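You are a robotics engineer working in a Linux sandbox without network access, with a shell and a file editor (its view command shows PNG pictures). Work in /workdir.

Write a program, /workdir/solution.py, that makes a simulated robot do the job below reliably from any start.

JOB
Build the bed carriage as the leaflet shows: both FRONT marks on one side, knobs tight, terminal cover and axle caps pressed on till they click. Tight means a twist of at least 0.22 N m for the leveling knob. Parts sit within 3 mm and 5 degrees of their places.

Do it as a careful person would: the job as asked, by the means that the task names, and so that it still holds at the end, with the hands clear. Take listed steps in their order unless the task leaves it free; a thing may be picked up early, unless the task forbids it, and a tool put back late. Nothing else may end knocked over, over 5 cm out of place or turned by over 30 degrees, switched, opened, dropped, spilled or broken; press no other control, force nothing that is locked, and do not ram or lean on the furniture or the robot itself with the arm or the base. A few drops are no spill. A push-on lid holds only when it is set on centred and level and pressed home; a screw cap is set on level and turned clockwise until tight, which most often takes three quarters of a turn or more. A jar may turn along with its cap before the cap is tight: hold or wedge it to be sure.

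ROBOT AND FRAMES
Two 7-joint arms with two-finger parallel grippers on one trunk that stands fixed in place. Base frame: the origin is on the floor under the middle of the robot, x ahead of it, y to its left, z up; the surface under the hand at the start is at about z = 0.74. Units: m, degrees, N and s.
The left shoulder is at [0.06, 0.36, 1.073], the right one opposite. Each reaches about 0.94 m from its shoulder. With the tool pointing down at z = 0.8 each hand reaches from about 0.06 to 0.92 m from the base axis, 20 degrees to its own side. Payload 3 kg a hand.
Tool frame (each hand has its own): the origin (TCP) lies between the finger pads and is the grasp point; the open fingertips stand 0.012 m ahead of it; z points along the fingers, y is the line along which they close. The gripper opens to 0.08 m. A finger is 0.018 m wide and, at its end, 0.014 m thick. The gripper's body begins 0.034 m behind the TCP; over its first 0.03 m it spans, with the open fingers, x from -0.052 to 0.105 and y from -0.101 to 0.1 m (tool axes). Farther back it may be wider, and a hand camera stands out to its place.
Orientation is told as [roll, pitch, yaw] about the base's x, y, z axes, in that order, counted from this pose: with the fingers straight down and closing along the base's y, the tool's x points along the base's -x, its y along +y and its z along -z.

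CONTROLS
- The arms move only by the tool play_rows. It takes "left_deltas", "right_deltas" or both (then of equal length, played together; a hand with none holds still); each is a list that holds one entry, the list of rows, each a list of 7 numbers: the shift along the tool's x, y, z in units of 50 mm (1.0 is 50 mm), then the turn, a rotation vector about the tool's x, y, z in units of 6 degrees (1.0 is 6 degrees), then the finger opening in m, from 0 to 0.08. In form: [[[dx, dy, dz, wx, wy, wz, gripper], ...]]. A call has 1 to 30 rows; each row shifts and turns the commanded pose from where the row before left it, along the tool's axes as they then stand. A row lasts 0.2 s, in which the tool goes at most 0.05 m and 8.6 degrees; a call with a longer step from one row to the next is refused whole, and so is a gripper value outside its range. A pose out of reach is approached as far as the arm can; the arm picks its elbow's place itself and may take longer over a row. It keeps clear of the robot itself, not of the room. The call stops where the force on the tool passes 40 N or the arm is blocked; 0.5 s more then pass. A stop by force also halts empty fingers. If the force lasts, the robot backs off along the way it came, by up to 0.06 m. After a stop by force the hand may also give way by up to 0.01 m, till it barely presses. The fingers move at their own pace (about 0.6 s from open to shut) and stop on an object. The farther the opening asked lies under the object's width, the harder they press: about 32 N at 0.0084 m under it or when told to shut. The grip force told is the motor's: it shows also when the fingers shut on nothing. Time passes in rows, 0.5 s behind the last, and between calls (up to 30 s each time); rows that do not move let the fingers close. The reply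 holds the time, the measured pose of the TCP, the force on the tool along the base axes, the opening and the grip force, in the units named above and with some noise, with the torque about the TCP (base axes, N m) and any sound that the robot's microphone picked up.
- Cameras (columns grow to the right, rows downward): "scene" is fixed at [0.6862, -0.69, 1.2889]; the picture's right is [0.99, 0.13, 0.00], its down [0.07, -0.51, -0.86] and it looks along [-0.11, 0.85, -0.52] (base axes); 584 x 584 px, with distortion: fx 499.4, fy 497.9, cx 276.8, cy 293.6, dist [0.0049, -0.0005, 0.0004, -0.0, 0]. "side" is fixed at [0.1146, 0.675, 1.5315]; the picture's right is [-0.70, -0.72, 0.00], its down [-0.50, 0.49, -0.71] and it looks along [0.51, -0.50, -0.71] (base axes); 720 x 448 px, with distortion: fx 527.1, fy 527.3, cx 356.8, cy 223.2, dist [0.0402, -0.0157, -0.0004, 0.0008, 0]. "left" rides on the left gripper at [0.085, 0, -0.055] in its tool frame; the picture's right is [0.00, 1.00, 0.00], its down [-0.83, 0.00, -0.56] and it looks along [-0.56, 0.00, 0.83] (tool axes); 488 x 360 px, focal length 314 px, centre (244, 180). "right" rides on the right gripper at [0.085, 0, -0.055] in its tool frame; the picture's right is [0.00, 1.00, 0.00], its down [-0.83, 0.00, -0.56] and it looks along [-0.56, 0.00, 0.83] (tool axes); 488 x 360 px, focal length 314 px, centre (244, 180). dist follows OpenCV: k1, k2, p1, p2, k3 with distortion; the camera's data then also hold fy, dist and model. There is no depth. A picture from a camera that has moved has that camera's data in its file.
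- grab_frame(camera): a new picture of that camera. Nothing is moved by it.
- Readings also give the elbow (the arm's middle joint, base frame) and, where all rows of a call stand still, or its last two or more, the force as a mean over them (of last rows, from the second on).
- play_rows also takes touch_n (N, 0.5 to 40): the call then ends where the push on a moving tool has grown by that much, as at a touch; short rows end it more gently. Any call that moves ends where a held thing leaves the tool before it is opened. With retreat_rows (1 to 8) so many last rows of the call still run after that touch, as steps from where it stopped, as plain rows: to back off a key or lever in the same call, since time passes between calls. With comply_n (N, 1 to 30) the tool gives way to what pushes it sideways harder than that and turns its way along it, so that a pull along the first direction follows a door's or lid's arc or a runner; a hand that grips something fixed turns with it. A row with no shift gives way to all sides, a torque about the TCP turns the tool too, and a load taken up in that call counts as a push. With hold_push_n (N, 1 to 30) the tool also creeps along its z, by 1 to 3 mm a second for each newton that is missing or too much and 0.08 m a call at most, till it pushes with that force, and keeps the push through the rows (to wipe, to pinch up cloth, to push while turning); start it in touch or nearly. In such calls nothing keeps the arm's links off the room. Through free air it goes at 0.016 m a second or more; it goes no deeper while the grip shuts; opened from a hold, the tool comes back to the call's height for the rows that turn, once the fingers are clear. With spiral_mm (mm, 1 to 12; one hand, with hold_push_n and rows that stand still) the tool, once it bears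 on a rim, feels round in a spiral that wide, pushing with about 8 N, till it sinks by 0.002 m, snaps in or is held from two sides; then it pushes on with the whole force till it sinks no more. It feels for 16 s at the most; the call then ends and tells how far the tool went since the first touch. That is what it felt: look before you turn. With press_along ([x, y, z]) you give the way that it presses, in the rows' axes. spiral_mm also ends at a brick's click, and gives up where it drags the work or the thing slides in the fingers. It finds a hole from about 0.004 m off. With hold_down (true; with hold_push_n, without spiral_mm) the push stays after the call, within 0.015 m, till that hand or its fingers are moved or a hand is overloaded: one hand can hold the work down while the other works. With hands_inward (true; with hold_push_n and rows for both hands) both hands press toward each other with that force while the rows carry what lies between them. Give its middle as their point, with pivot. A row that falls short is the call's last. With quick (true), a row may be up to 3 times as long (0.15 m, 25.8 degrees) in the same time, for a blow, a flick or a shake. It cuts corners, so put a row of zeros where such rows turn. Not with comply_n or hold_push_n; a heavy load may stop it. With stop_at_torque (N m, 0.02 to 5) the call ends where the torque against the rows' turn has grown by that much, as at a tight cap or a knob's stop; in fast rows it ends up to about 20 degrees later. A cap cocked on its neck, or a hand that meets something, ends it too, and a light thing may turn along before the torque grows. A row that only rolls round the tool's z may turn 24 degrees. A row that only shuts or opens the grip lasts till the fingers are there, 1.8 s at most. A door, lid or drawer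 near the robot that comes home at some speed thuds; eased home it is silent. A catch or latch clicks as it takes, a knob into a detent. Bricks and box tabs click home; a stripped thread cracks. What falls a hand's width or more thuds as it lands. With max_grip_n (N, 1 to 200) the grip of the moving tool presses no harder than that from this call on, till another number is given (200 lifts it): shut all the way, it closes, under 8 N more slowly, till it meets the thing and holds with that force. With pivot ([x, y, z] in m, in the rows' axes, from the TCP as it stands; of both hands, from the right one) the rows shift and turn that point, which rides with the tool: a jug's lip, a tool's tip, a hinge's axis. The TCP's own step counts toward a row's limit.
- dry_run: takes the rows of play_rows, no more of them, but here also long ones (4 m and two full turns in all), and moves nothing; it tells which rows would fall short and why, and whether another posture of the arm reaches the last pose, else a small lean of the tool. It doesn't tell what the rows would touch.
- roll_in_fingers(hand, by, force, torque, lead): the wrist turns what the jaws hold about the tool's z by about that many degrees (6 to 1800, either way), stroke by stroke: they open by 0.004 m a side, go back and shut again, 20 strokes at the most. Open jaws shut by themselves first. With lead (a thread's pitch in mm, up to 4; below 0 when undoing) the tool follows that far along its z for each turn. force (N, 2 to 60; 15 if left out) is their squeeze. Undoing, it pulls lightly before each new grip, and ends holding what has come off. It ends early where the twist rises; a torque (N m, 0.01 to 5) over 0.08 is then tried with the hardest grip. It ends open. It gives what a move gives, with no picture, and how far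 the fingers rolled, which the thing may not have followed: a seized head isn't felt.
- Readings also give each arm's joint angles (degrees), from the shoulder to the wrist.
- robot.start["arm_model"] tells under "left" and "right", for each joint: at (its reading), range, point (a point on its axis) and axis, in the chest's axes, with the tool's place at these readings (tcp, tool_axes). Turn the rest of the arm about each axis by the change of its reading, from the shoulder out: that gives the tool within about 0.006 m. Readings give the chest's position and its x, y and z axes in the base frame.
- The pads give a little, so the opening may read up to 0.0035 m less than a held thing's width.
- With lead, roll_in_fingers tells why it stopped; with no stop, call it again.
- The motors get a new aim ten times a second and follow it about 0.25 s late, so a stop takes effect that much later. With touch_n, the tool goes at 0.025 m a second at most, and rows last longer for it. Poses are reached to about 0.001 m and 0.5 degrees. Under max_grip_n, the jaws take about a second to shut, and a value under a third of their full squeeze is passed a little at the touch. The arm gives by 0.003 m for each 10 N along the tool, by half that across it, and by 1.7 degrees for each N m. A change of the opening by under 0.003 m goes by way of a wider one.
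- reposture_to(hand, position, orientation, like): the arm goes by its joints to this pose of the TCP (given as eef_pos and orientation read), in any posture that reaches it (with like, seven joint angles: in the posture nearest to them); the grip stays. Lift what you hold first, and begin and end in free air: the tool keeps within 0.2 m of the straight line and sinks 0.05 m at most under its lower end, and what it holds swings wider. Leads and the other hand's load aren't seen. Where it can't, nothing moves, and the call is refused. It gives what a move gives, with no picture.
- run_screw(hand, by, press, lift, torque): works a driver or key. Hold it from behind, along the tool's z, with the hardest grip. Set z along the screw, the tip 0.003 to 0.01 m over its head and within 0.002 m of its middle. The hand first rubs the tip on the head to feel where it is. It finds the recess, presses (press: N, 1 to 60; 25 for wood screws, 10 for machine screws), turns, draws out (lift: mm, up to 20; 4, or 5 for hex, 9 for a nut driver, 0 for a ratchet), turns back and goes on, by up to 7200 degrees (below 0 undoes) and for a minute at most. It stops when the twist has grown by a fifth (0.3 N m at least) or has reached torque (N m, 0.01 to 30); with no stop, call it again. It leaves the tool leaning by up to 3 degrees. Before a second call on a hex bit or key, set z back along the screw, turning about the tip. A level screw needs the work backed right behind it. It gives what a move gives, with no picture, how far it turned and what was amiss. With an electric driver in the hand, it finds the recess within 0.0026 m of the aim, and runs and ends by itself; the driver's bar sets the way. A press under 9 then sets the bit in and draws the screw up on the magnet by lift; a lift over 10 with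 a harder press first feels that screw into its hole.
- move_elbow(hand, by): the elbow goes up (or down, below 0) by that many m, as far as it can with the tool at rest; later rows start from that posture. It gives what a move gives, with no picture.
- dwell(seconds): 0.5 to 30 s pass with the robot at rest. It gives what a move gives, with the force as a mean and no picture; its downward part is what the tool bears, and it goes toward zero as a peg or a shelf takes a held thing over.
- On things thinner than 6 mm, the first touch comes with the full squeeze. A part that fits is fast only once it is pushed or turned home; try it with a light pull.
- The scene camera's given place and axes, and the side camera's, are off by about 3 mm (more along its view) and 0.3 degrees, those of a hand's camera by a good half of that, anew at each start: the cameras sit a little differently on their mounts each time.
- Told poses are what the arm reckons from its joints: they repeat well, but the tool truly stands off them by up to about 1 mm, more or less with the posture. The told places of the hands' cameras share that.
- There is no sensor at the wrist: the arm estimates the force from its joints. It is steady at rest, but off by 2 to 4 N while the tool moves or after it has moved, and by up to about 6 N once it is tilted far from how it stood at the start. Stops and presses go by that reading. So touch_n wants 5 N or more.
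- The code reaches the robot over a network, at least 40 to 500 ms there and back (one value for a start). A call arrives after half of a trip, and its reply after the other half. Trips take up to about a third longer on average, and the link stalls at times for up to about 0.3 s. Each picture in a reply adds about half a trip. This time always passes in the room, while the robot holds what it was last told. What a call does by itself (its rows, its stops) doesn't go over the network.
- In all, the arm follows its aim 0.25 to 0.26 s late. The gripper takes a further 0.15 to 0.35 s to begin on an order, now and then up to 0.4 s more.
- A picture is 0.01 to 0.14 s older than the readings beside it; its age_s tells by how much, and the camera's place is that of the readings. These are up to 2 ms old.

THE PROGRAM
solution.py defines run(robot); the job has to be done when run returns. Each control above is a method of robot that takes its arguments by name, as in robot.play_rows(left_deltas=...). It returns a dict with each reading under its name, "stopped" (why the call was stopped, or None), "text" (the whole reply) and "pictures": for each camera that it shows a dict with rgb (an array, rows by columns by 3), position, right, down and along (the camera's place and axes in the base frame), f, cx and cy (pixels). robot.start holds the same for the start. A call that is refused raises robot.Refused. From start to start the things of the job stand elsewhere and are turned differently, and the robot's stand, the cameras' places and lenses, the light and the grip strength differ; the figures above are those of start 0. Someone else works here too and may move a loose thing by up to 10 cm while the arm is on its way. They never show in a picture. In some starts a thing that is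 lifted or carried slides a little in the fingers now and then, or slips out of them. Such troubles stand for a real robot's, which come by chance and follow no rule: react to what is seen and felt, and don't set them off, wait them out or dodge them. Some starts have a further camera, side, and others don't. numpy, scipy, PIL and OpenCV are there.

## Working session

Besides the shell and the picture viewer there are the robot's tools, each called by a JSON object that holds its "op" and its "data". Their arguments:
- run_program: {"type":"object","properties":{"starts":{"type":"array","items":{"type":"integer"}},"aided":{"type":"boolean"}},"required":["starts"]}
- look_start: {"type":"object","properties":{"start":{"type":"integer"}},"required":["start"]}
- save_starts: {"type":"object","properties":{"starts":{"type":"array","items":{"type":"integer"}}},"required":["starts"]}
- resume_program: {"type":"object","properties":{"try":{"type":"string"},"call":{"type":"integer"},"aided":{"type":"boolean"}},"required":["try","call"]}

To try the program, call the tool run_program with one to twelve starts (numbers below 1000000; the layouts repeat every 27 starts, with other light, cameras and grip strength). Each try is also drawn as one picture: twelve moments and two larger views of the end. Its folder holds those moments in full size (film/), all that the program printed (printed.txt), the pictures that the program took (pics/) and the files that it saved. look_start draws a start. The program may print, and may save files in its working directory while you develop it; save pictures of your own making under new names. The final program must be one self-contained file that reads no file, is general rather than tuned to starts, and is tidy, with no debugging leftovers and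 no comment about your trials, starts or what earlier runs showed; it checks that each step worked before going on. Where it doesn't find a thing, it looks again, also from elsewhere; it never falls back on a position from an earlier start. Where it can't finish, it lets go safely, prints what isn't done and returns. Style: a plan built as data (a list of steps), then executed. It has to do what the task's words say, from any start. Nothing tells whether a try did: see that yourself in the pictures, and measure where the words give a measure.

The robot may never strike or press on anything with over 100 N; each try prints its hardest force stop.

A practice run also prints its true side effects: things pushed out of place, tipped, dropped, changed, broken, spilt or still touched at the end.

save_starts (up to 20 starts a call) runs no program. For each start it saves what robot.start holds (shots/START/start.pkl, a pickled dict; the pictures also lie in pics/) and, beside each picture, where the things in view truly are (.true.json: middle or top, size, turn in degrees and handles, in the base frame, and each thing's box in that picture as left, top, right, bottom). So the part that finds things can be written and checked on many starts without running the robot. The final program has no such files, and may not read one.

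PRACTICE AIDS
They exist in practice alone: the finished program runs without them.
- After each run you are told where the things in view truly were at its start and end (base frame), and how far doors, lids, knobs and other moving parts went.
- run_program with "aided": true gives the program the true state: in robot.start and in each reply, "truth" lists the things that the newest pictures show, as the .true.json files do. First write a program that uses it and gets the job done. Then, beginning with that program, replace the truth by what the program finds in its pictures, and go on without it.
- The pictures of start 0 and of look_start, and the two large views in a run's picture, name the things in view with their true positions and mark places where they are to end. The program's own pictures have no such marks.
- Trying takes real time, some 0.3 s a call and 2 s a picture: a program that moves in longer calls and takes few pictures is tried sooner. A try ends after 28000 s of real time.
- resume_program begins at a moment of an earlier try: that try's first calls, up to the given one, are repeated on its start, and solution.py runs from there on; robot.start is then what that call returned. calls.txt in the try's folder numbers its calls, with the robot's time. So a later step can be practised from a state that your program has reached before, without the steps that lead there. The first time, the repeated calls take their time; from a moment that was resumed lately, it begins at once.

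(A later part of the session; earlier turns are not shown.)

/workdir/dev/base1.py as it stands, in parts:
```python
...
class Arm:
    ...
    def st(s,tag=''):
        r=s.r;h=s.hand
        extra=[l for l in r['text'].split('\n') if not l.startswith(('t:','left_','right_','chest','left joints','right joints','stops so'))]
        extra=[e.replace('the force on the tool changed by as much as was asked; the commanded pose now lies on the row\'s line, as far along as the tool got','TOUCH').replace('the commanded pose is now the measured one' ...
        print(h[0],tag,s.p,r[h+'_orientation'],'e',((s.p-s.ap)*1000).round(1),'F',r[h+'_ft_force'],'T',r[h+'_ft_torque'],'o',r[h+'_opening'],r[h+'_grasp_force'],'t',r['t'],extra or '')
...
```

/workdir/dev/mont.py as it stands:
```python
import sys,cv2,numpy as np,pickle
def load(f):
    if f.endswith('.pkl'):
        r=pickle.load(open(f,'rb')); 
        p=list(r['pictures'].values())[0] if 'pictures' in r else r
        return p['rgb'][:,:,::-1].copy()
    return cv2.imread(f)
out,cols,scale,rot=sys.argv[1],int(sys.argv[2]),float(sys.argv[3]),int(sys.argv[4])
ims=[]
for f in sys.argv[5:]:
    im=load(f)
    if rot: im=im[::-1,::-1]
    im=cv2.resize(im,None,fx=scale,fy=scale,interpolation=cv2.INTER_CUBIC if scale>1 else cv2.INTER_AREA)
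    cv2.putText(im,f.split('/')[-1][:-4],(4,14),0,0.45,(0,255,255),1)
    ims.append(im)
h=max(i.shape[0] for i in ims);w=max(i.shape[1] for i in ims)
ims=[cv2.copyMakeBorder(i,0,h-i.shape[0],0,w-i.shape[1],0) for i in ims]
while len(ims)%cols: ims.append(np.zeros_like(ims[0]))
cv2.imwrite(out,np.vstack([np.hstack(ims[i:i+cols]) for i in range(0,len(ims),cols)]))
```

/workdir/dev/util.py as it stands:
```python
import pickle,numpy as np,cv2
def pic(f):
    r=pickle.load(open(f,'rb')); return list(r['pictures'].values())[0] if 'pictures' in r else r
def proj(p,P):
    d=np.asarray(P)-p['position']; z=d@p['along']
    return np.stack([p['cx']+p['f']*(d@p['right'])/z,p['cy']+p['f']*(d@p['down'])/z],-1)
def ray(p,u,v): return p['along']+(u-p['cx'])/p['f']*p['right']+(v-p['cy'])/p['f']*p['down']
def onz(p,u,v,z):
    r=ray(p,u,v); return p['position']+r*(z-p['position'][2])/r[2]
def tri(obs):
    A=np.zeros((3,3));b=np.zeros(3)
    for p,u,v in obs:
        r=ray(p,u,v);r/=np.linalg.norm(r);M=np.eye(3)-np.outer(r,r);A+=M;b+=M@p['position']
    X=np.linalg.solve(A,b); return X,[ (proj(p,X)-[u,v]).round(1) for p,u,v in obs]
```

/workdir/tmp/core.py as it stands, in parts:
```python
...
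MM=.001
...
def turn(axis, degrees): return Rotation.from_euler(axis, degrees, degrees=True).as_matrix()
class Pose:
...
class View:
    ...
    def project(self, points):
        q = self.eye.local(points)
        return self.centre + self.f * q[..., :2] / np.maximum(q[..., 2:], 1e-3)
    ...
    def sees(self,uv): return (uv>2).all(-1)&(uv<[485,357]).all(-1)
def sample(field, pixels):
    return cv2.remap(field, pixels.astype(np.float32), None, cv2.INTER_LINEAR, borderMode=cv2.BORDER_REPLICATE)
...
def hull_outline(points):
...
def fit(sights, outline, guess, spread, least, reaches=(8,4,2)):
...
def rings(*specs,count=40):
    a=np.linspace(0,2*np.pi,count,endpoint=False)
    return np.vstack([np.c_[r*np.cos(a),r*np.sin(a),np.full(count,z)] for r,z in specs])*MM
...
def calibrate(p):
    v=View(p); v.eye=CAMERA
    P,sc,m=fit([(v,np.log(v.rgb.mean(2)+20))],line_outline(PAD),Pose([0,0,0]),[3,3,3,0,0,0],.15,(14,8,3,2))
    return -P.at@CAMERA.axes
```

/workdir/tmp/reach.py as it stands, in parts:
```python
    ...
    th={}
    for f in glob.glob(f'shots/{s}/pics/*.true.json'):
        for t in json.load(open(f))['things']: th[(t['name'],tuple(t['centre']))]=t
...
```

```bash
cd /workdir; cat >> tmp/core.py <<'E'
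HUES={'red':(-25,11,.5),'orange':(11,37,.52),'yellow':(40,68,.52),'green':(85,160,.4),'blue':(200,240,.5)}
def white_gain(p):
    w=np.median(np.vstack([p['rgb'][330:345,25:45].reshape(-1,3),p['rgb'][330:345,443:463].reshape(-1,3)]),0); return w.mean()/w
def mask(v,colour,gain):
    hsv=cv2.cvtColor(cv2.GaussianBlur(v.rgb*np.float32(gain),(0,0),.7),cv2.COLOR_RGB2HSV)
    lo,hi,sat=HUES[colour]
    return ((hsv[...,0]-lo)%360<hi-lo)&(hsv[...,1]>sat)&(hsv[...,1]*hsv[...,2]>18)
E
cat > tmp/c2.py <<'E'
import sys; sys.path.insert(0,'dev'); sys.path.insert(0,'tmp')
from util import pic; import pickle,glob,json
from core import *
T=[]
for f in sys.argv[1:]:
    p=pic(f); s=int(f.split('start')[1].split('/')[0]); st=pickle.load(open(f'shots/{s}/start.pkl','rb'))
    h='left' if ('left' in f or any(k in f for k in('cover','spacer','plate','/s1','/c3','/p7'))) else 'right'
    g=white_gain(st['pictures'][h]); v=View(p); im=(v.rgb*g).clip(0,255).astype(np.uint8); print(g)
    for c,col in(('red',(255,0,255)),('orange',(0,255,255)),('yellow',(0,0,255)),('green',(255,255,255)),('blue',(255,255,0))):
        m=mask(v,c,g).astype(np.uint8); im[(m-cv2.erode(m,None))>0]=col
    T.append(im[::-1,::-1,::-1])
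cv2.imwrite('tmp/m1.png',np.vstack([np.hstack(T[i:i+3]) for i in range(0,len(T),3)]))
E
python3 tmp/c2.py runs/010_start1/{survey_left_15,cover,cap}.pkl runs/010_start{3,7,12}/survey_right_10.pkl runs/010_start{16,20}/survey_left_15.pkl runs/010_start20/spacer.pkl runs/005_start0/{s1b,c3}.pkl runs/009_start0/cap1.pkl
```

```text
[0.93333333 0.99770115 1.07960199]
[0.93333333 0.99770115 1.07960199]
[0.95527157 0.98032787 1.07168459]
[0.97601918 1.0086741  1.01622971]
[0.97771588 0.99433428 1.02932551]
[0.94047619 0.99684543 1.07118644]
[0.98611111 0.98027613 1.03541667]
[1.         0.97674419 1.02439024]
[1.         0.97674419 1.02439024]
[0.99270073 0.99270073 1.01492537]
[0.99270073 0.99270073 1.01492537]
[1.02554278 0.98406863 0.99135802]
```

View /workdir/tmp/m1.png

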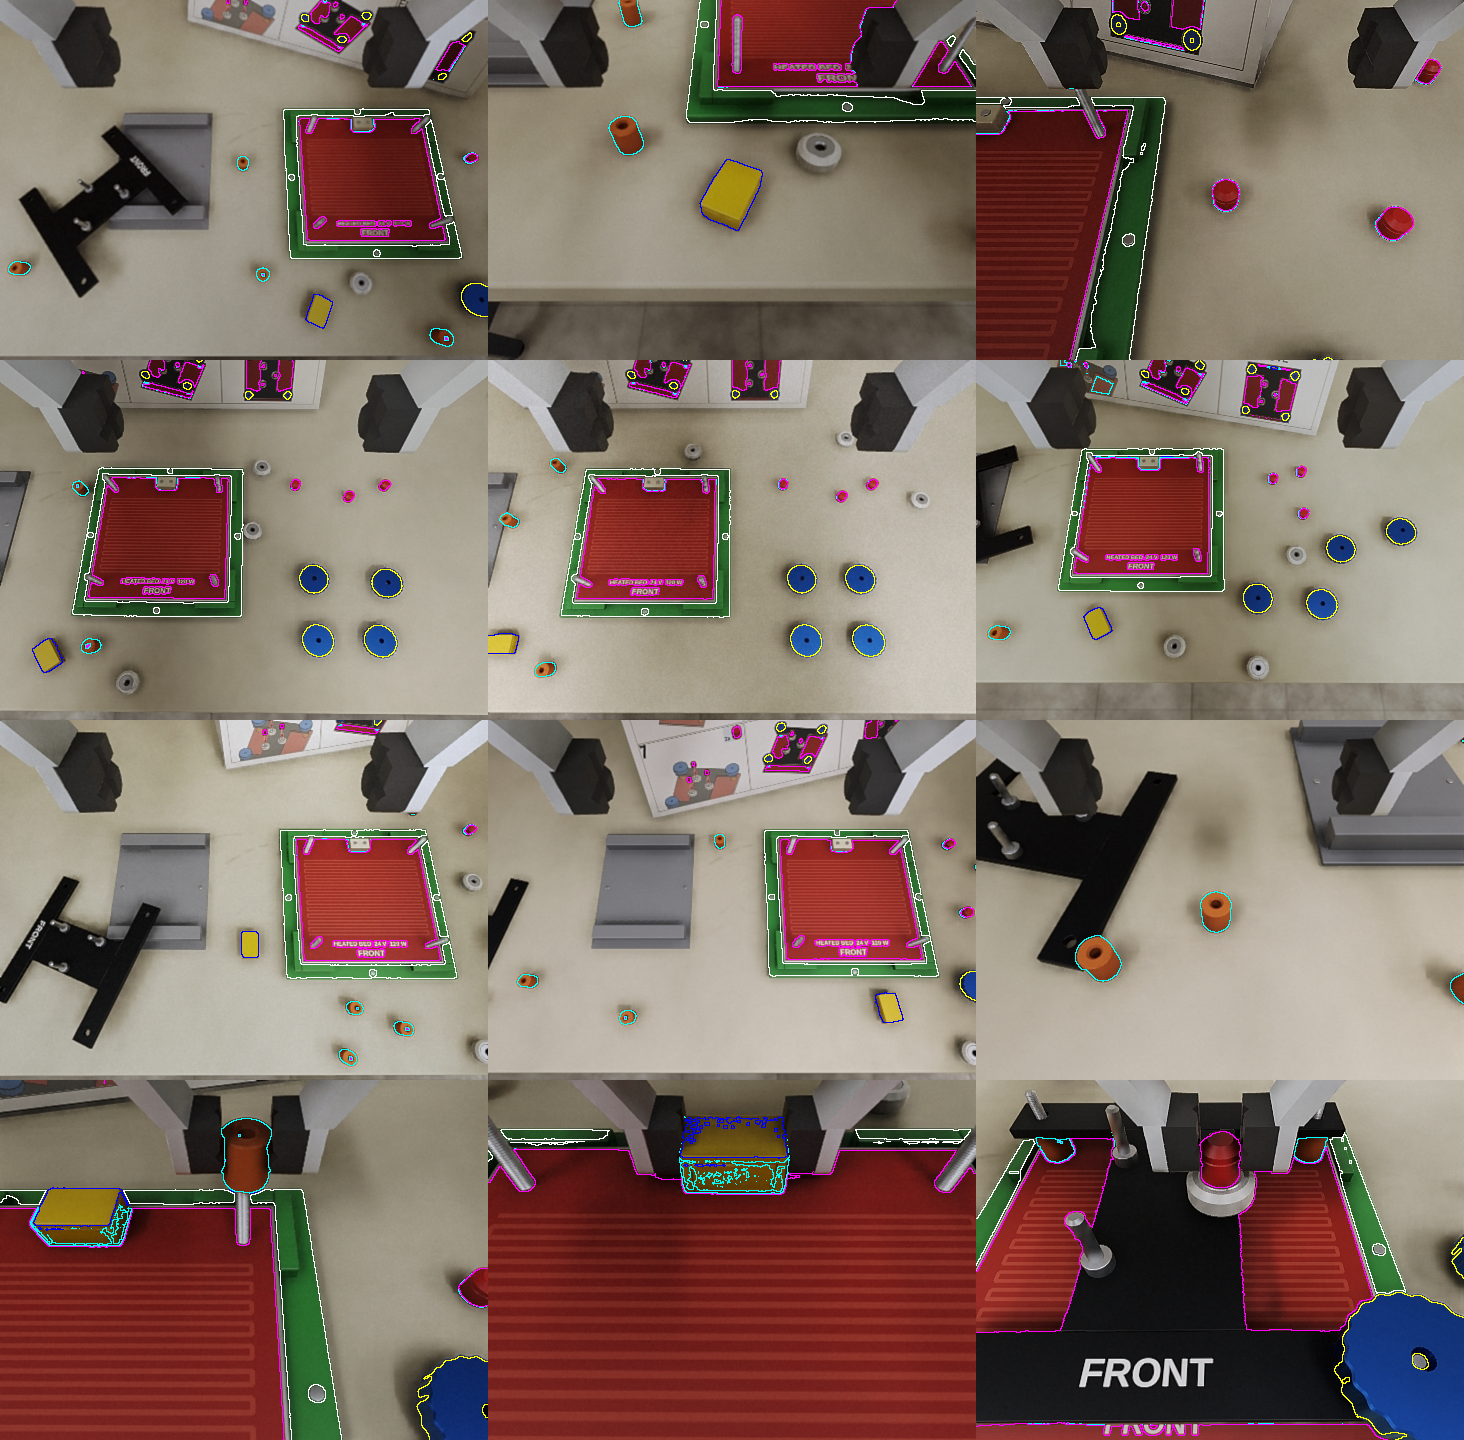

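```bash
cd /workdir; cat >> tmp/core.py <<'E'
def tint(v,hues,gain,cap=80):
    hsv=cv2.cvtColor(cv2.GaussianBlur(v.rgb*np.float32(gain),(0,0),.6),cv2.COLOR_RGB2HSV)
    lo,hi=hues
    inside=((hsv[...,0]-lo)%360<hi-lo)
    return (inside*np.clip((hsv[...,1]-.35)/.35,0,1)*np.minimum(hsv[...,1]*hsv[...,2]/cap,1)).astype(np.float32)
def box(x,y,z): return np.array([[a*x/2,b*y/2,c*z] for a in(-1,1) for b in(-1,1) for c in(0,1)])*MM
SH={'spacer':(rings((7.4,0),(8,.8),(8,17.2),(7.4,18)),(10,37)),'knob':(rings((17.3,0),(17.8,1),(17.8,13),(17.3,14)),(200,240)),'cap':(rings((7,0),(7,11),(5,13.5)),(-25,16)),'cover':(box(31,21,14),(27,70))}
E
cat > tmp/c3.py <<'E'
import sys; sys.path.insert(0,'dev'); sys.path.insert(0,'tmp')
from util import pic; import pickle,glob,json
from core import *
np.set_printoptions(precision=2,suppress=True,linewidth=200)
E={}
for s in(1,3,7,12,16,20):
    st=pickle.load(open(f'shots/{s}/start.pkl','rb'))
    for f in sorted(glob.glob(f'runs/010_start{s}/*.pkl')):
        r=pickle.load(open(f,'rb')); h=list(r['pictures'])[0]; p=r['pictures'][h]
        v=View(p,calibrate(st['pictures'][h])); g=white_gain(st['pictures'][h]); row=[]
        for k,(pts,hues) in SH.items():
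            F=tint(v,hues,g,float(sys.argv[1]))
            for t in r['truth']:
                if k not in t['name']: continue
                P=Pose([*t['centre'][:2],.74],turn('z',t['yaw'])); uv=v.project(P(pts))
                if not v.sees(uv).all() or ((uv[:,1]>255)&(abs(uv[:,0]-244)>110)).any(): continue
                Q,sc,m=fit([(v,F)],hull_outline(pts),P,[20,20,0,0,0,20*(k=='cover')],.2,(6,3,2))
                if sc>.6:
                    e=(Q.at-P.at)[:2]*1e3; row.append(e); E.setdefault(k+('_far' if v.eye.at[2]>1 else '_near'),[]).append([*e,sc,m])
        if row and len(sys.argv)>2: print(s,h,f.split('/')[-1][:-4].ljust(16),len(row),np.mean(row,0),np.std(row,0))
for k,L in sorted(E.items()): print(k.ljust(12),len(L),np.mean(L,0),np.std(L,0))
E
python3 tmp/c3.py 80 v; python3 tmp/c3.py 140;
```

```text
1 left bed_left_a       3 [-0.32 -0.65] [0.41 0.38]
1 left bed_left_b       1 [-0.65 -0.89] [0. 0.]
1 left bed_left_s0      1 [ 0.32 -0.3 ] [0. 0.]
1 left bed_left_s2      1 [ 0.18 -0.17] [0. 0.]
1 right bed_right_a      3 [-0.79  0.36] [0.25 0.32]
1 right bed_right_b      2 [-0.58  0.13] [0.12 0.38]
1 right bed_right_s1     1 [-0.61 -0.64] [0. 0.]
1 right bed_right_s2     1 [-0.33 -0.98] [0. 0.]
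1 right cap              2 [-0.41 -0.86] [0.03 0.05]
1 left cover            2 [ 0.51 -0.83] [0.08 0.32]
1 right knob             2 [-0.06 -0.53] [0.11 0.05]
1 left plate_a          3 [ 0.37 -1.19] [0.44 0.36]
1 left plate_b          1 [ 0.58 -0.83] [0. 0.]
1 left spacer           1 [-0.16 -1.7 ] [0. 0.]
1 left survey_left_15   5 [ 0.08 -1.07] [0.77 0.35]
1 left survey_left_40   2 [ 0.06 -1.62] [0.52 0.42]
1 right survey_right_10  9 [-0.64  0.11] [0.34 0.57]
1 right survey_right_32  4 [-0.33  0.34] [0.22 0.35]
1 right wheel            2 [ 0.01 -0.23] [0.23 0.09]
3 left bed_left_a       1 [ 0.8 -0.6] [0. 0.]
3 left bed_left_b       2 [ 1.35 -2.62] [0.82 2.01]
3 left bed_left_c       1 [ 0.56 -0.27] [0. 0.]
3 left bed_left_s0      1 [ 2.41 -0.31] [0. 0.]
3 right bed_right_b      2 [ 0.28 -3.53] [0.33 0.69]
3 right bed_right_c      1 [ 0.15 -0.99] [0. 0.]
3 right bed_right_s1     2 [-0.66 -1.08] [0.28 0.29]
3 right bed_right_s2     1 [ 0.06 -3.13] [0. 0.]
3 right cap              3 [ 0.18 -2.32] [0.14 0.26]
3 left cover            2 [ 1.35 -0.24] [0.17 0.19]
3 left plate_b          1 [ 1.71 -0.52] [0. 0.]
3 left spacer           1 [ 1.23 -0.29] [0. 0.]
3 left survey_left_15   3 [ 1.83 -1.03] [0.55 0.37]
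3 left survey_left_40   3 [ 1.95 -2.  ] [0.33 1.23]
3 right survey_right_10  8 [-1.45 -2.37] [0.72 0.47]
3 right survey_right_32  4 [-1.05 -3.01] [0.23 0.28]
3 right wheel            2 [-0.46 -1.3 ] [0.25 0.07]
7 left bed_left_c       1 [ 1.44 -0.26] [0. 0.]
7 left bed_left_s0      1 [ 1.95 -0.3 ] [0. 0.]
7 left bed_left_s2      1 [1.1  0.32] [0. 0.]
7 right bed_right_b      2 [1.18 0.6 ] [0.3  0.28]
7 right bed_right_c      1 [ 0.39 -0.08] [0. 0.]
7 right bed_right_s2     1 [ 1.01 -1.83] [0. 0.]
7 right cap              3 [ 0.83 -1.  ] [0.11 0.3 ]
7 left cover            3 [1.12 0.15] [0.41 0.17]
7 right knob             2 [ 2.48 -1.12] [0.23 0.43]
7 left plate_a          1 [0.27 0.96] [0. 0.]
7 left spacer           2 [0.35 0.18] [0.04 0.21]
7 left survey_left_15   5 [0.82 0.82] [0.67 0.48]
7 left survey_left_40   2 [-0.03  1.34] [0.51 0.58]
7 right survey_right_10  7 [ 1.66 -2.23] [0.77 0.98]
7 right survey_right_32  4 [ 0.42 -2.05] [0.24 0.38]
7 right wheel            2 [ 0.85 -0.02] [0.11 0.15]
12 left bed_left_a       1 [0.11 0.12] [0. 0.]
12 left bed_left_s1      1 [ 0.92 -1.82] [0. 0.]
12 right bed_right_a      2 [ 0.21 -0.98] [0.16 0.28]
12 right bed_right_b      1 [-0.31 -0.41] [0. 0.]
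12 right cap              3 [-0.24 -1.44] [0.57 0.1 ]
12 right knob             1 [-0.64 -0.89] [0. 0.]
12 left plate_b          1 [ 0.04 -0.38] [0. 0.]
12 left spacer           3 [-0.33 -0.47] [0.25 0.11]
12 left survey_left_40   1 [ 0.93 -1.44] [0. 0.]
12 right survey_right_10  5 [-0.35 -2.06] [1.   0.52]
12 right survey_right_32  3 [-1.89 -2.28] [0.42 0.27]
16 left bed_left_a       2 [0.24 0.88] [0.16 0.12]
16 left bed_left_b       2 [ 0.89 -0.49] [0.47 0.3 ]
16 left bed_left_s0      1 [0.59 0.76] [0. 0.]
16 right bed_right_a      3 [ 1.62 -0.93] [0.29 0.45]
16 right bed_right_b      3 [ 1.76 -0.43] [0.38 0.21]
16 right bed_right_c      2 [0.21 0.13] [0.1  0.47]
16 right bed_right_s1     1 [ 1.15 -1.36] [0. 0.]
16 right bed_right_s2     2 [ 3.13 -0.95] [0.41 0.03]
16 right cap              2 [ 1.41 -0.58] [0.44 0.38]
16 left cover            1 [0.92 0.38] [0. 0.]
16 right knob             1 [ 5.3  -1.96] [0. 0.]
16 left plate_a          1 [1.69 0.19] [0. 0.]
16 left spacer           3 [0.89 1.24] [0.28 0.23]
16 left survey_left_15   5 [1.72 1.4 ] [0.43 0.83]
16 left survey_left_40   2 [2.12 1.31] [0.85 0.56]
16 right survey_right_10  8 [ 2.75 -1.17] [1.07 0.51]
16 right survey_right_32  3 [ 2.54 -0.86] [0.82 0.08]
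16 right wheel            1 [ 1.13 -0.79] [0. 0.]
20 left bed_left_a       2 [ 0.83 -0.11] [0.22 0.04]
20 left bed_left_b       1 [ 2.28 -5.35] [0. 0.]
20 left bed_left_c       1 [1.16 0.03] [0. 0.]
20 left bed_left_s1      2 [ 3.01 -2.43] [0.77 0.07]
20 left bed_left_s2      1 [ 1.73 -0.18] [0. 0.]
20 right bed_right_a      2 [ 0.01 -1.49] [0.22 0.63]
20 right bed_right_b      2 [ 0.18 -1.8 ] [0.73 0.54]
20 right bed_right_c      1 [-0.21 -1.53] [0. 0.]
20 right bed_right_s0     2 [ 1.49 -1.92] [0.14 0.02]
20 right bed_right_s2     1 [ 0.65 -1.98] [0. 0.]
20 right cap              3 [ 1.23 -1.52] [0.3  0.14]
20 left cover            1 [ 1.22 -0.16] [0. 0.]
20 left plate_a          2 [ 1.07 -0.44] [0.32 0.17]
20 left plate_b          1 [ 0.82 -0.2 ] [0. 0.]
20 left spacer           2 [ 1.71 -0.21] [0.23 0.4 ]
20 left survey_left_15   5 [ 1.46 -0.39] [0.88 0.34]
20 left survey_left_40   4 [ 1.87 -0.51] [0.39 0.84]
20 right survey_right_10  6 [ 0.37 -0.95] [1.02 0.3 ]
20 right survey_right_32  4 [ 0.65 -0.38] [0.54 0.28]
20 right wheel            1 [ 1.88 -0.83] [0. 0.]
cap_far      36 [ 0.28 -1.42  0.8   0.59] [1.81 1.32 0.14 0.08]
cap_near     49 [ 0.87 -1.31  0.67  0.5 ] [1.28 1.13 0.06 0.11]
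cover_far    12 [ 0.84 -0.32  0.87  0.4 ] [1.14 1.22 0.1  0.14]
cover_near   20 [ 0.62 -0.3   0.85  0.45] [0.78 0.73 0.11 0.16]
knob_far     14 [ 0.   -0.91  0.75  0.46] [1.23 1.31 0.18 0.14]
spacer_far   40 [ 1.04 -0.7   0.91  0.53] [1.14 1.26 0.11 0.18]
spacer_near  60 [ 0.63 -0.45  0.95  0.45] [0.82 0.9  0.11 0.2 ]
cap_far      27 [ 0.37 -1.47  0.72  0.63] [2.13 1.16 0.14 0.09]
cap_near     36 [ 0.8  -1.22  0.66  0.51] [1.36 1.1  0.04 0.1 ]
cover_far    11 [ 0.8  -0.1   0.77  0.51] [1.09 1.18 0.12 0.2 ]
cover_near   15 [ 0.63 -0.54  0.76  0.43] [0.77 0.69 0.11 0.16]
knob_far     6 [ 0.4  -0.87  0.75  0.62] [1.34 0.71 0.13 0.15]
spacer_far   28 [ 0.92 -0.97  0.84  0.65] [1.34 1.39 0.15 0.2 ]
spacer_near  55 [ 0.79 -0.49  0.87  0.53] [0.85 1.02 0.14 0.2 ]
```

```bash
cd /workdir; cat > tmp/c4.py <<'E'
import sys; sys.path.insert(0,'dev'); sys.path.insert(0,'tmp')
from util import pic; import pickle,glob,json
from core import *
np.set_printoptions(precision=2,suppress=True,linewidth=200)
SH['knob']=(rings((17.2,0),(17.6,1),(17.6,13),(17.0,14)),(200,240))
SH['cap']=(rings((7,0),(7,10.5),(4.7,13.5)),(-25,16))
SH['wheel']=(rings((10.3,0),(12,2),(12,8),(10.3,10)),None)
T=[]
for k in('spacer','knob','cap','cover','wheel'):
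  row=[]
  for s in(1,3,7,12,16,20):
    st=pickle.load(open(f'shots/{s}/start.pkl','rb'))
    r=pickle.load(open(f'runs/010_start{s}/{k}.pkl','rb')); h=list(r['pictures'])[0]; p=r['pictures'][h]
    v=View(p,calibrate(st['pictures'][h])); g=white_gain(st['pictures'][h]); pts,hues=SH[k]
    t=min([t for t in r['truth'] if k in t['name']],key=lambda t:np.linalg.norm(v.project(np.array(t['centre']))-[244,180]))
    P=Pose([*t['centre'][:2],.74],turn('z',t['yaw']))
    if hues:
        F=tint(v,hues,g); P,sc,m=fit([(v,F)],hull_outline(pts),P,[20,20,0,0,0,20*(k=='cover')],.2,(6,3,2))
    c=v.project(P([0,0,.007])).astype(int); w=50 if k in('knob','cover') else 31; z=248/(2*w)
    im=cv2.resize(v.rgb[c[1]-w:c[1]+w,c[0]-w:c[0]+w,::-1].astype(np.uint8),(248,248),interpolation=cv2.INTER_CUBIC)
    U=v.project(P(hull_outline(pts)(v,P)[0]))
    if k=='wheel': U=np.vstack([U,v.project(P(rings((7.5,10),(2.8,10),count=16)))])
    for u in U: cv2.circle(im,tuple(((u-c+w+.5)*z).astype(int).tolist()),1,(0,255,0),-1)
    row.append(im[::-1,::-1])
  T.append(np.hstack(row))
cv2.imwrite('tmp/m1.png',np.vstack(T))
E
python3 tmp/c4.py
```

```text
(no output)
```

View /workdir/tmp/m1.png

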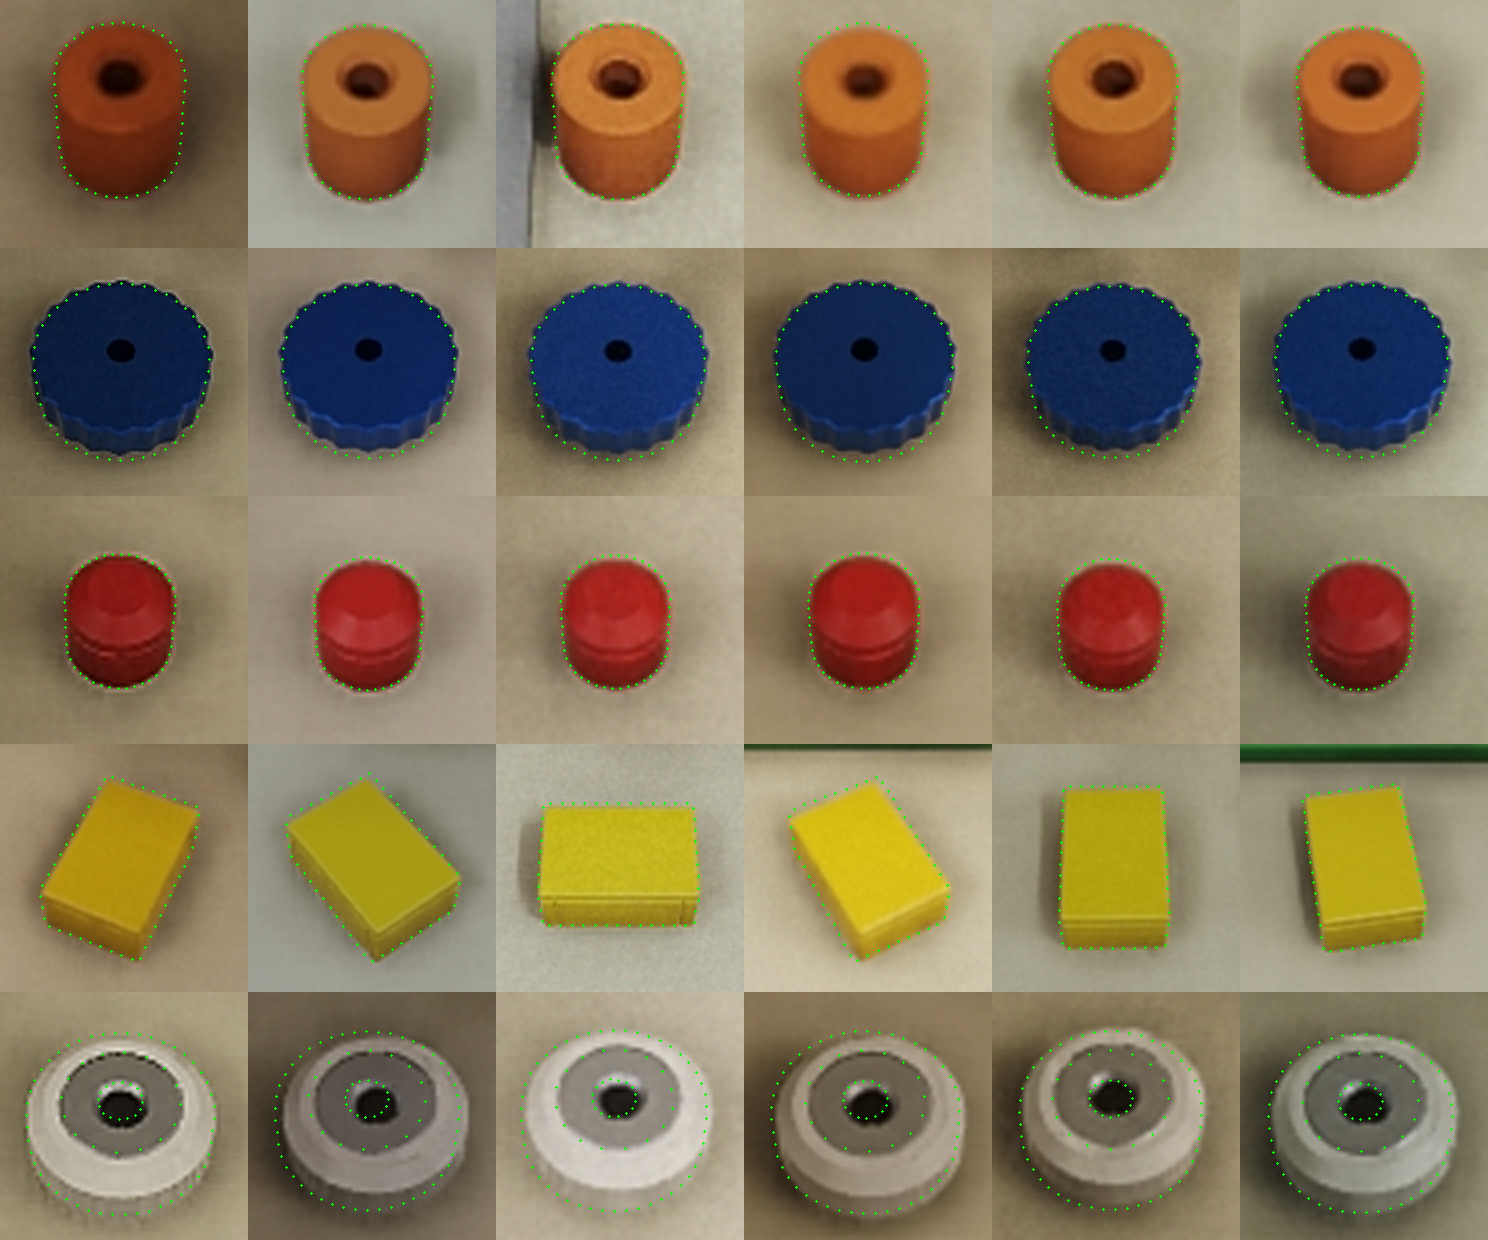

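```bash
cd /workdir; cat > tmp/c5.py <<'E'
import sys; sys.path.insert(0,'dev'); sys.path.insert(0,'tmp')
from util import pic; import pickle,glob,json,itertools
from core import *
np.set_printoptions(precision=2,suppress=True,linewidth=200)
D={k:[] for k in SH}
for s in(1,3,7,12,16,20):
    st=pickle.load(open(f'shots/{s}/start.pkl','rb'))
    for f in sorted(glob.glob(f'runs/010_start{s}/*.pkl')):
        r=pickle.load(open(f,'rb')); h=list(r['pictures'])[0]; p=r['pictures'][h]
        v=View(p,calibrate(st['pictures'][h])); g=white_gain(st['pictures'][h])
        for k,(pts,hues) in SH.items():
            F=None
            for t in r['truth']:
                if k not in t['name']: continue
                P=Pose([*t['centre'][:2],.74],turn('z',t['yaw'])); uv=v.project(P(pts))
                if not v.sees(uv).all() or ((uv[:,1]>255)&(abs(uv[:,0]-244)>110)).any() or np.linalg.norm(P.at-v.eye.at)>.21: continue
                if F is None: F=tint(v,hues,g,60)
                D[k].append((v,F,P))
def test(k,pts,tag):
    R=[]
    for v,F,P in D[k][:20]:
        Q,sc,m=fit([(v,F)],hull_outline(pts),P,[20,20,0,0,0,20*(k=='cover')],.2,(6,3,2)); R.append([*((Q.at-P.at)[:2]*1e3),sc,m])
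    print(k,tag,len(R),np.mean(R,0),np.std(R,0)[:2])
for r,z0 in itertools.product((17.3,17.6,17.9),(2,3,4,5)): test('knob',rings((r,z0),(r,13.7)),(r,z0))
for r,zs,rt in itertools.product((6.5,6.8),(9.5,10.5),(3.5,4.5)): test('cap',rings((r,0),(r,zs),(rt,13.5)),(r,zs,rt))
for r,c in itertools.product((7.7,7.85,8),(0,.3,.6)): test('spacer',rings((r,c),(r,18-c)),(r,c))
for c in (0,.4,.8): test('cover',box(31-c,21-c,14-c/2),c)
E
python3 tmp/c5.py
```

```text
knob (17.3, 2) 20 [-0.06 -0.87  0.56  0.48] [1.22 0.92]
knob (17.3, 3) 20 [-0.17 -0.96  0.66  0.61] [1.04 0.8 ]
knob (17.3, 4) 20 [-0.27 -0.87  0.75  0.51] [0.87 0.78]
knob (17.3, 5) 20 [-0.42 -0.75  0.81  0.41] [0.81 0.82]
knob (17.6, 2) 20 [-0.13 -0.75  0.54  0.43] [1.41 0.79]
knob (17.6, 3) 20 [ 0.16 -0.98  0.54  0.48] [1.25 0.75]
knob (17.6, 4) 20 [-0.29 -0.81  0.61  0.63] [0.92 0.76]
knob (17.6, 5) 20 [-0.47 -0.74  0.74  0.54] [0.83 0.82]
knob (17.9, 2) 20 [-0.26 -0.48  0.48  0.45] [0.9  0.81]
knob (17.9, 3) 20 [ 0.13 -0.68  0.47  0.44] [1.27 0.64]
knob (17.9, 4) 20 [ 0.18 -0.78  0.46  0.54] [0.98 0.76]
knob (17.9, 5) 20 [-0.47 -0.59  0.51  0.75] [0.93 0.81]
cap (6.5, 9.5, 3.5) 20 [ 0.12 -1.25  0.91  0.49] [0.76 0.72]
cap (6.5, 9.5, 4.5) 20 [-0.06 -1.27  0.9   0.41] [0.75 0.66]
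cap (6.5, 10.5, 3.5) 20 [-0.04 -1.22  0.99  0.29] [0.75 0.71]
cap (6.5, 10.5, 4.5) 20 [-0.13 -1.24  0.96  0.34] [0.76 0.67]
cap (6.8, 9.5, 3.5) 20 [ 0.3  -1.25  1.    0.2 ] [0.73 0.77]
cap (6.8, 9.5, 4.5) 20 [ 0.19 -1.24  0.93  0.23] [0.74 0.72]
cap (6.8, 10.5, 3.5) 20 [ 0.   -1.2   1.    0.31] [0.75 0.72]
cap (6.8, 10.5, 4.5) 20 [-0.01 -1.23  0.96  0.33] [0.76 0.7 ]
spacer (7.7, 0) 20 [ 0.14 -0.18  0.91  0.39] [0.78 0.83]
spacer (7.7, 0.3) 20 [ 0.32 -0.19  0.95  0.32] [0.7  0.79]
spacer (7.7, 0.6) 20 [ 0.34 -0.19  0.96  0.33] [0.71 0.78]
spacer (7.85, 0) 20 [ 0.23 -0.2   0.86  0.36] [0.76 0.87]
spacer (7.85, 0.3) 20 [ 0.4  -0.21  0.95  0.36] [0.64 0.8 ]
spacer (7.85, 0.6) 20 [ 0.38 -0.19  0.98  0.3 ] [0.67 0.78]
spacer (8, 0) 20 [ 0.64 -0.37  0.77  0.34] [0.9  0.83]
spacer (8, 0.3) 20 [ 0.57 -0.28  0.86  0.42] [0.71 0.79]
spacer (8, 0.6) 20 [ 0.46 -0.2   0.95  0.37] [0.66 0.79]
cover 0 9 [ 0.7  -0.23  0.85  0.44] [0.53 0.8 ]
cover 0.4 9 [ 0.57 -0.27  0.94  0.33] [0.53 0.77]
cover 0.8 9 [ 0.53 -0.3   0.9   0.33] [0.57 0.71]
```

```bash
cd /workdir; sed -i 's/^for r,z0 in.*/for r,z0 in itertools.product((17.1,17.3,17.5),(5,5.5,6,7)): test("knob",rings((r,z0),(r,13.7)),(r,z0))/; /^for r,zs/d; /^for r,c/d; /^for c in/d' tmp/c5.py; python3 tmp/c5.py; python3 dev/mont.py tmp/m1.png 3 1 1 runs/006_start0/k{1,2,4}.pkl runs/007_start0/k{2,3,4}.pkl
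```

```text
knob (17.1, 5) 20 [-0.42 -0.8   0.78  0.5 ] [0.78 0.86]
knob (17.1, 5.5) 20 [-0.48 -0.78  0.77  0.56] [0.85 0.89]
knob (17.1, 6) 20 [-0.49 -0.83  0.71  0.63] [0.9  0.88]
knob (17.1, 7) 20 [-0.37 -0.94  0.67  0.54] [0.92 0.86]
knob (17.3, 5) 20 [-0.42 -0.75  0.81  0.41] [0.81 0.82]
knob (17.3, 5.5) 20 [-0.54 -0.71  0.81  0.43] [0.8  0.85]
knob (17.3, 6) 20 [-0.63 -0.7   0.8   0.48] [0.82 0.87]
knob (17.3, 7) 20 [-0.66 -0.78  0.71  0.53] [0.9  0.87]
knob (17.5, 5) 20 [-0.47 -0.76  0.78  0.49] [0.85 0.82]
knob (17.5, 5.5) 20 [-0.55 -0.7   0.8   0.43] [0.82 0.86]
knob (17.5, 6) 20 [-0.65 -0.65  0.81  0.38] [0.82 0.88]
knob (17.5, 7) 20 [-0.83 -0.6   0.76  0.41] [0.86 0.91]
```

View /workdir/tmp/m1.png

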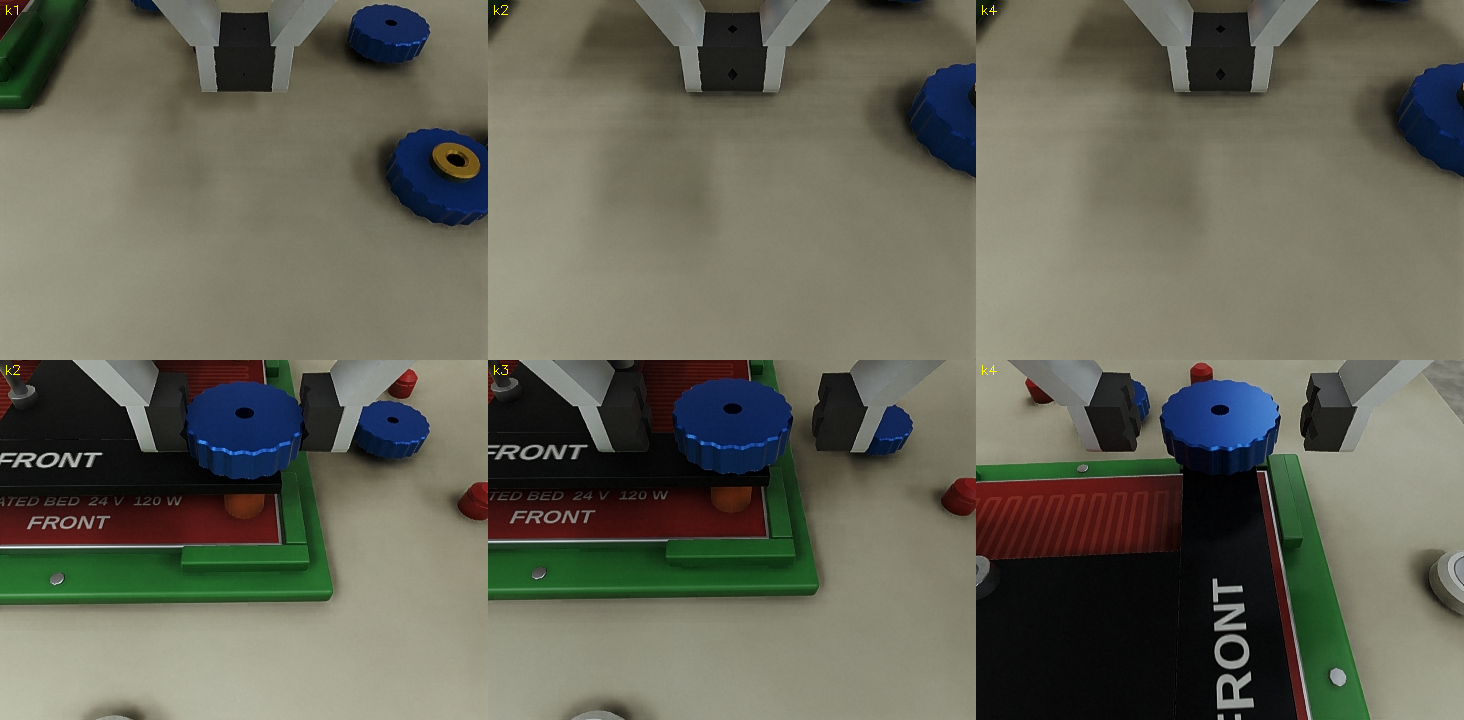

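```bash
cd /workdir; cat > tmp/o1.py <<'E'
import sys; sys.path.insert(0,'dev'); sys.path.insert(0,'tmp')
from util import pic; import pickle,glob,json,itertools
from core import *
T=[]
for s in range(27):
    st=pickle.load(open(f'shots/{s}/start.pkl','rb'))
    X,Y=np.meshgrid(np.arange(1.2,.4,-.0034),np.arange(.68,-.54,-.0034),indexing='ij'); G=np.stack([X,Y,X*0+.74],-1)
    im=np.zeros(X.shape+(3,),np.float32); best=np.full(X.shape,9.)
    for h in('left','right'):
        v=View(st['pictures'][h]); uv=v.project(G); ok=v.sees(uv)&~((uv[...,1]>262)&(abs(uv[...,0]-244)>112)); d=abs(Y-v.eye.at[1]); ok&=d<best
        im[ok]=sample(v.rgb,uv)[ok]; best[ok]=d[ok]
    im=np.ascontiguousarray(im[...,::-1].astype(np.uint8))
    for f in glob.glob(f'shots/{s}/pics/*.true.json'):
        for t in json.load(open(f))['things']: cv2.circle(im,(int((.68-t['centre'][1])/.0034),int((1.2-t['centre'][0])/.0034)),2,(0,255,0),-1)
    cv2.putText(im,str(s),(3,14),0,.5,(0,255,255),1); T.append(im)
T.append(T[0]*0)
cv2.imwrite('tmp/m1.png',np.vstack([np.hstack(T[i:i+4]) for i in range(0,28,4)]))
E
python3 tmp/o1.py
```

```text
(no output)
```

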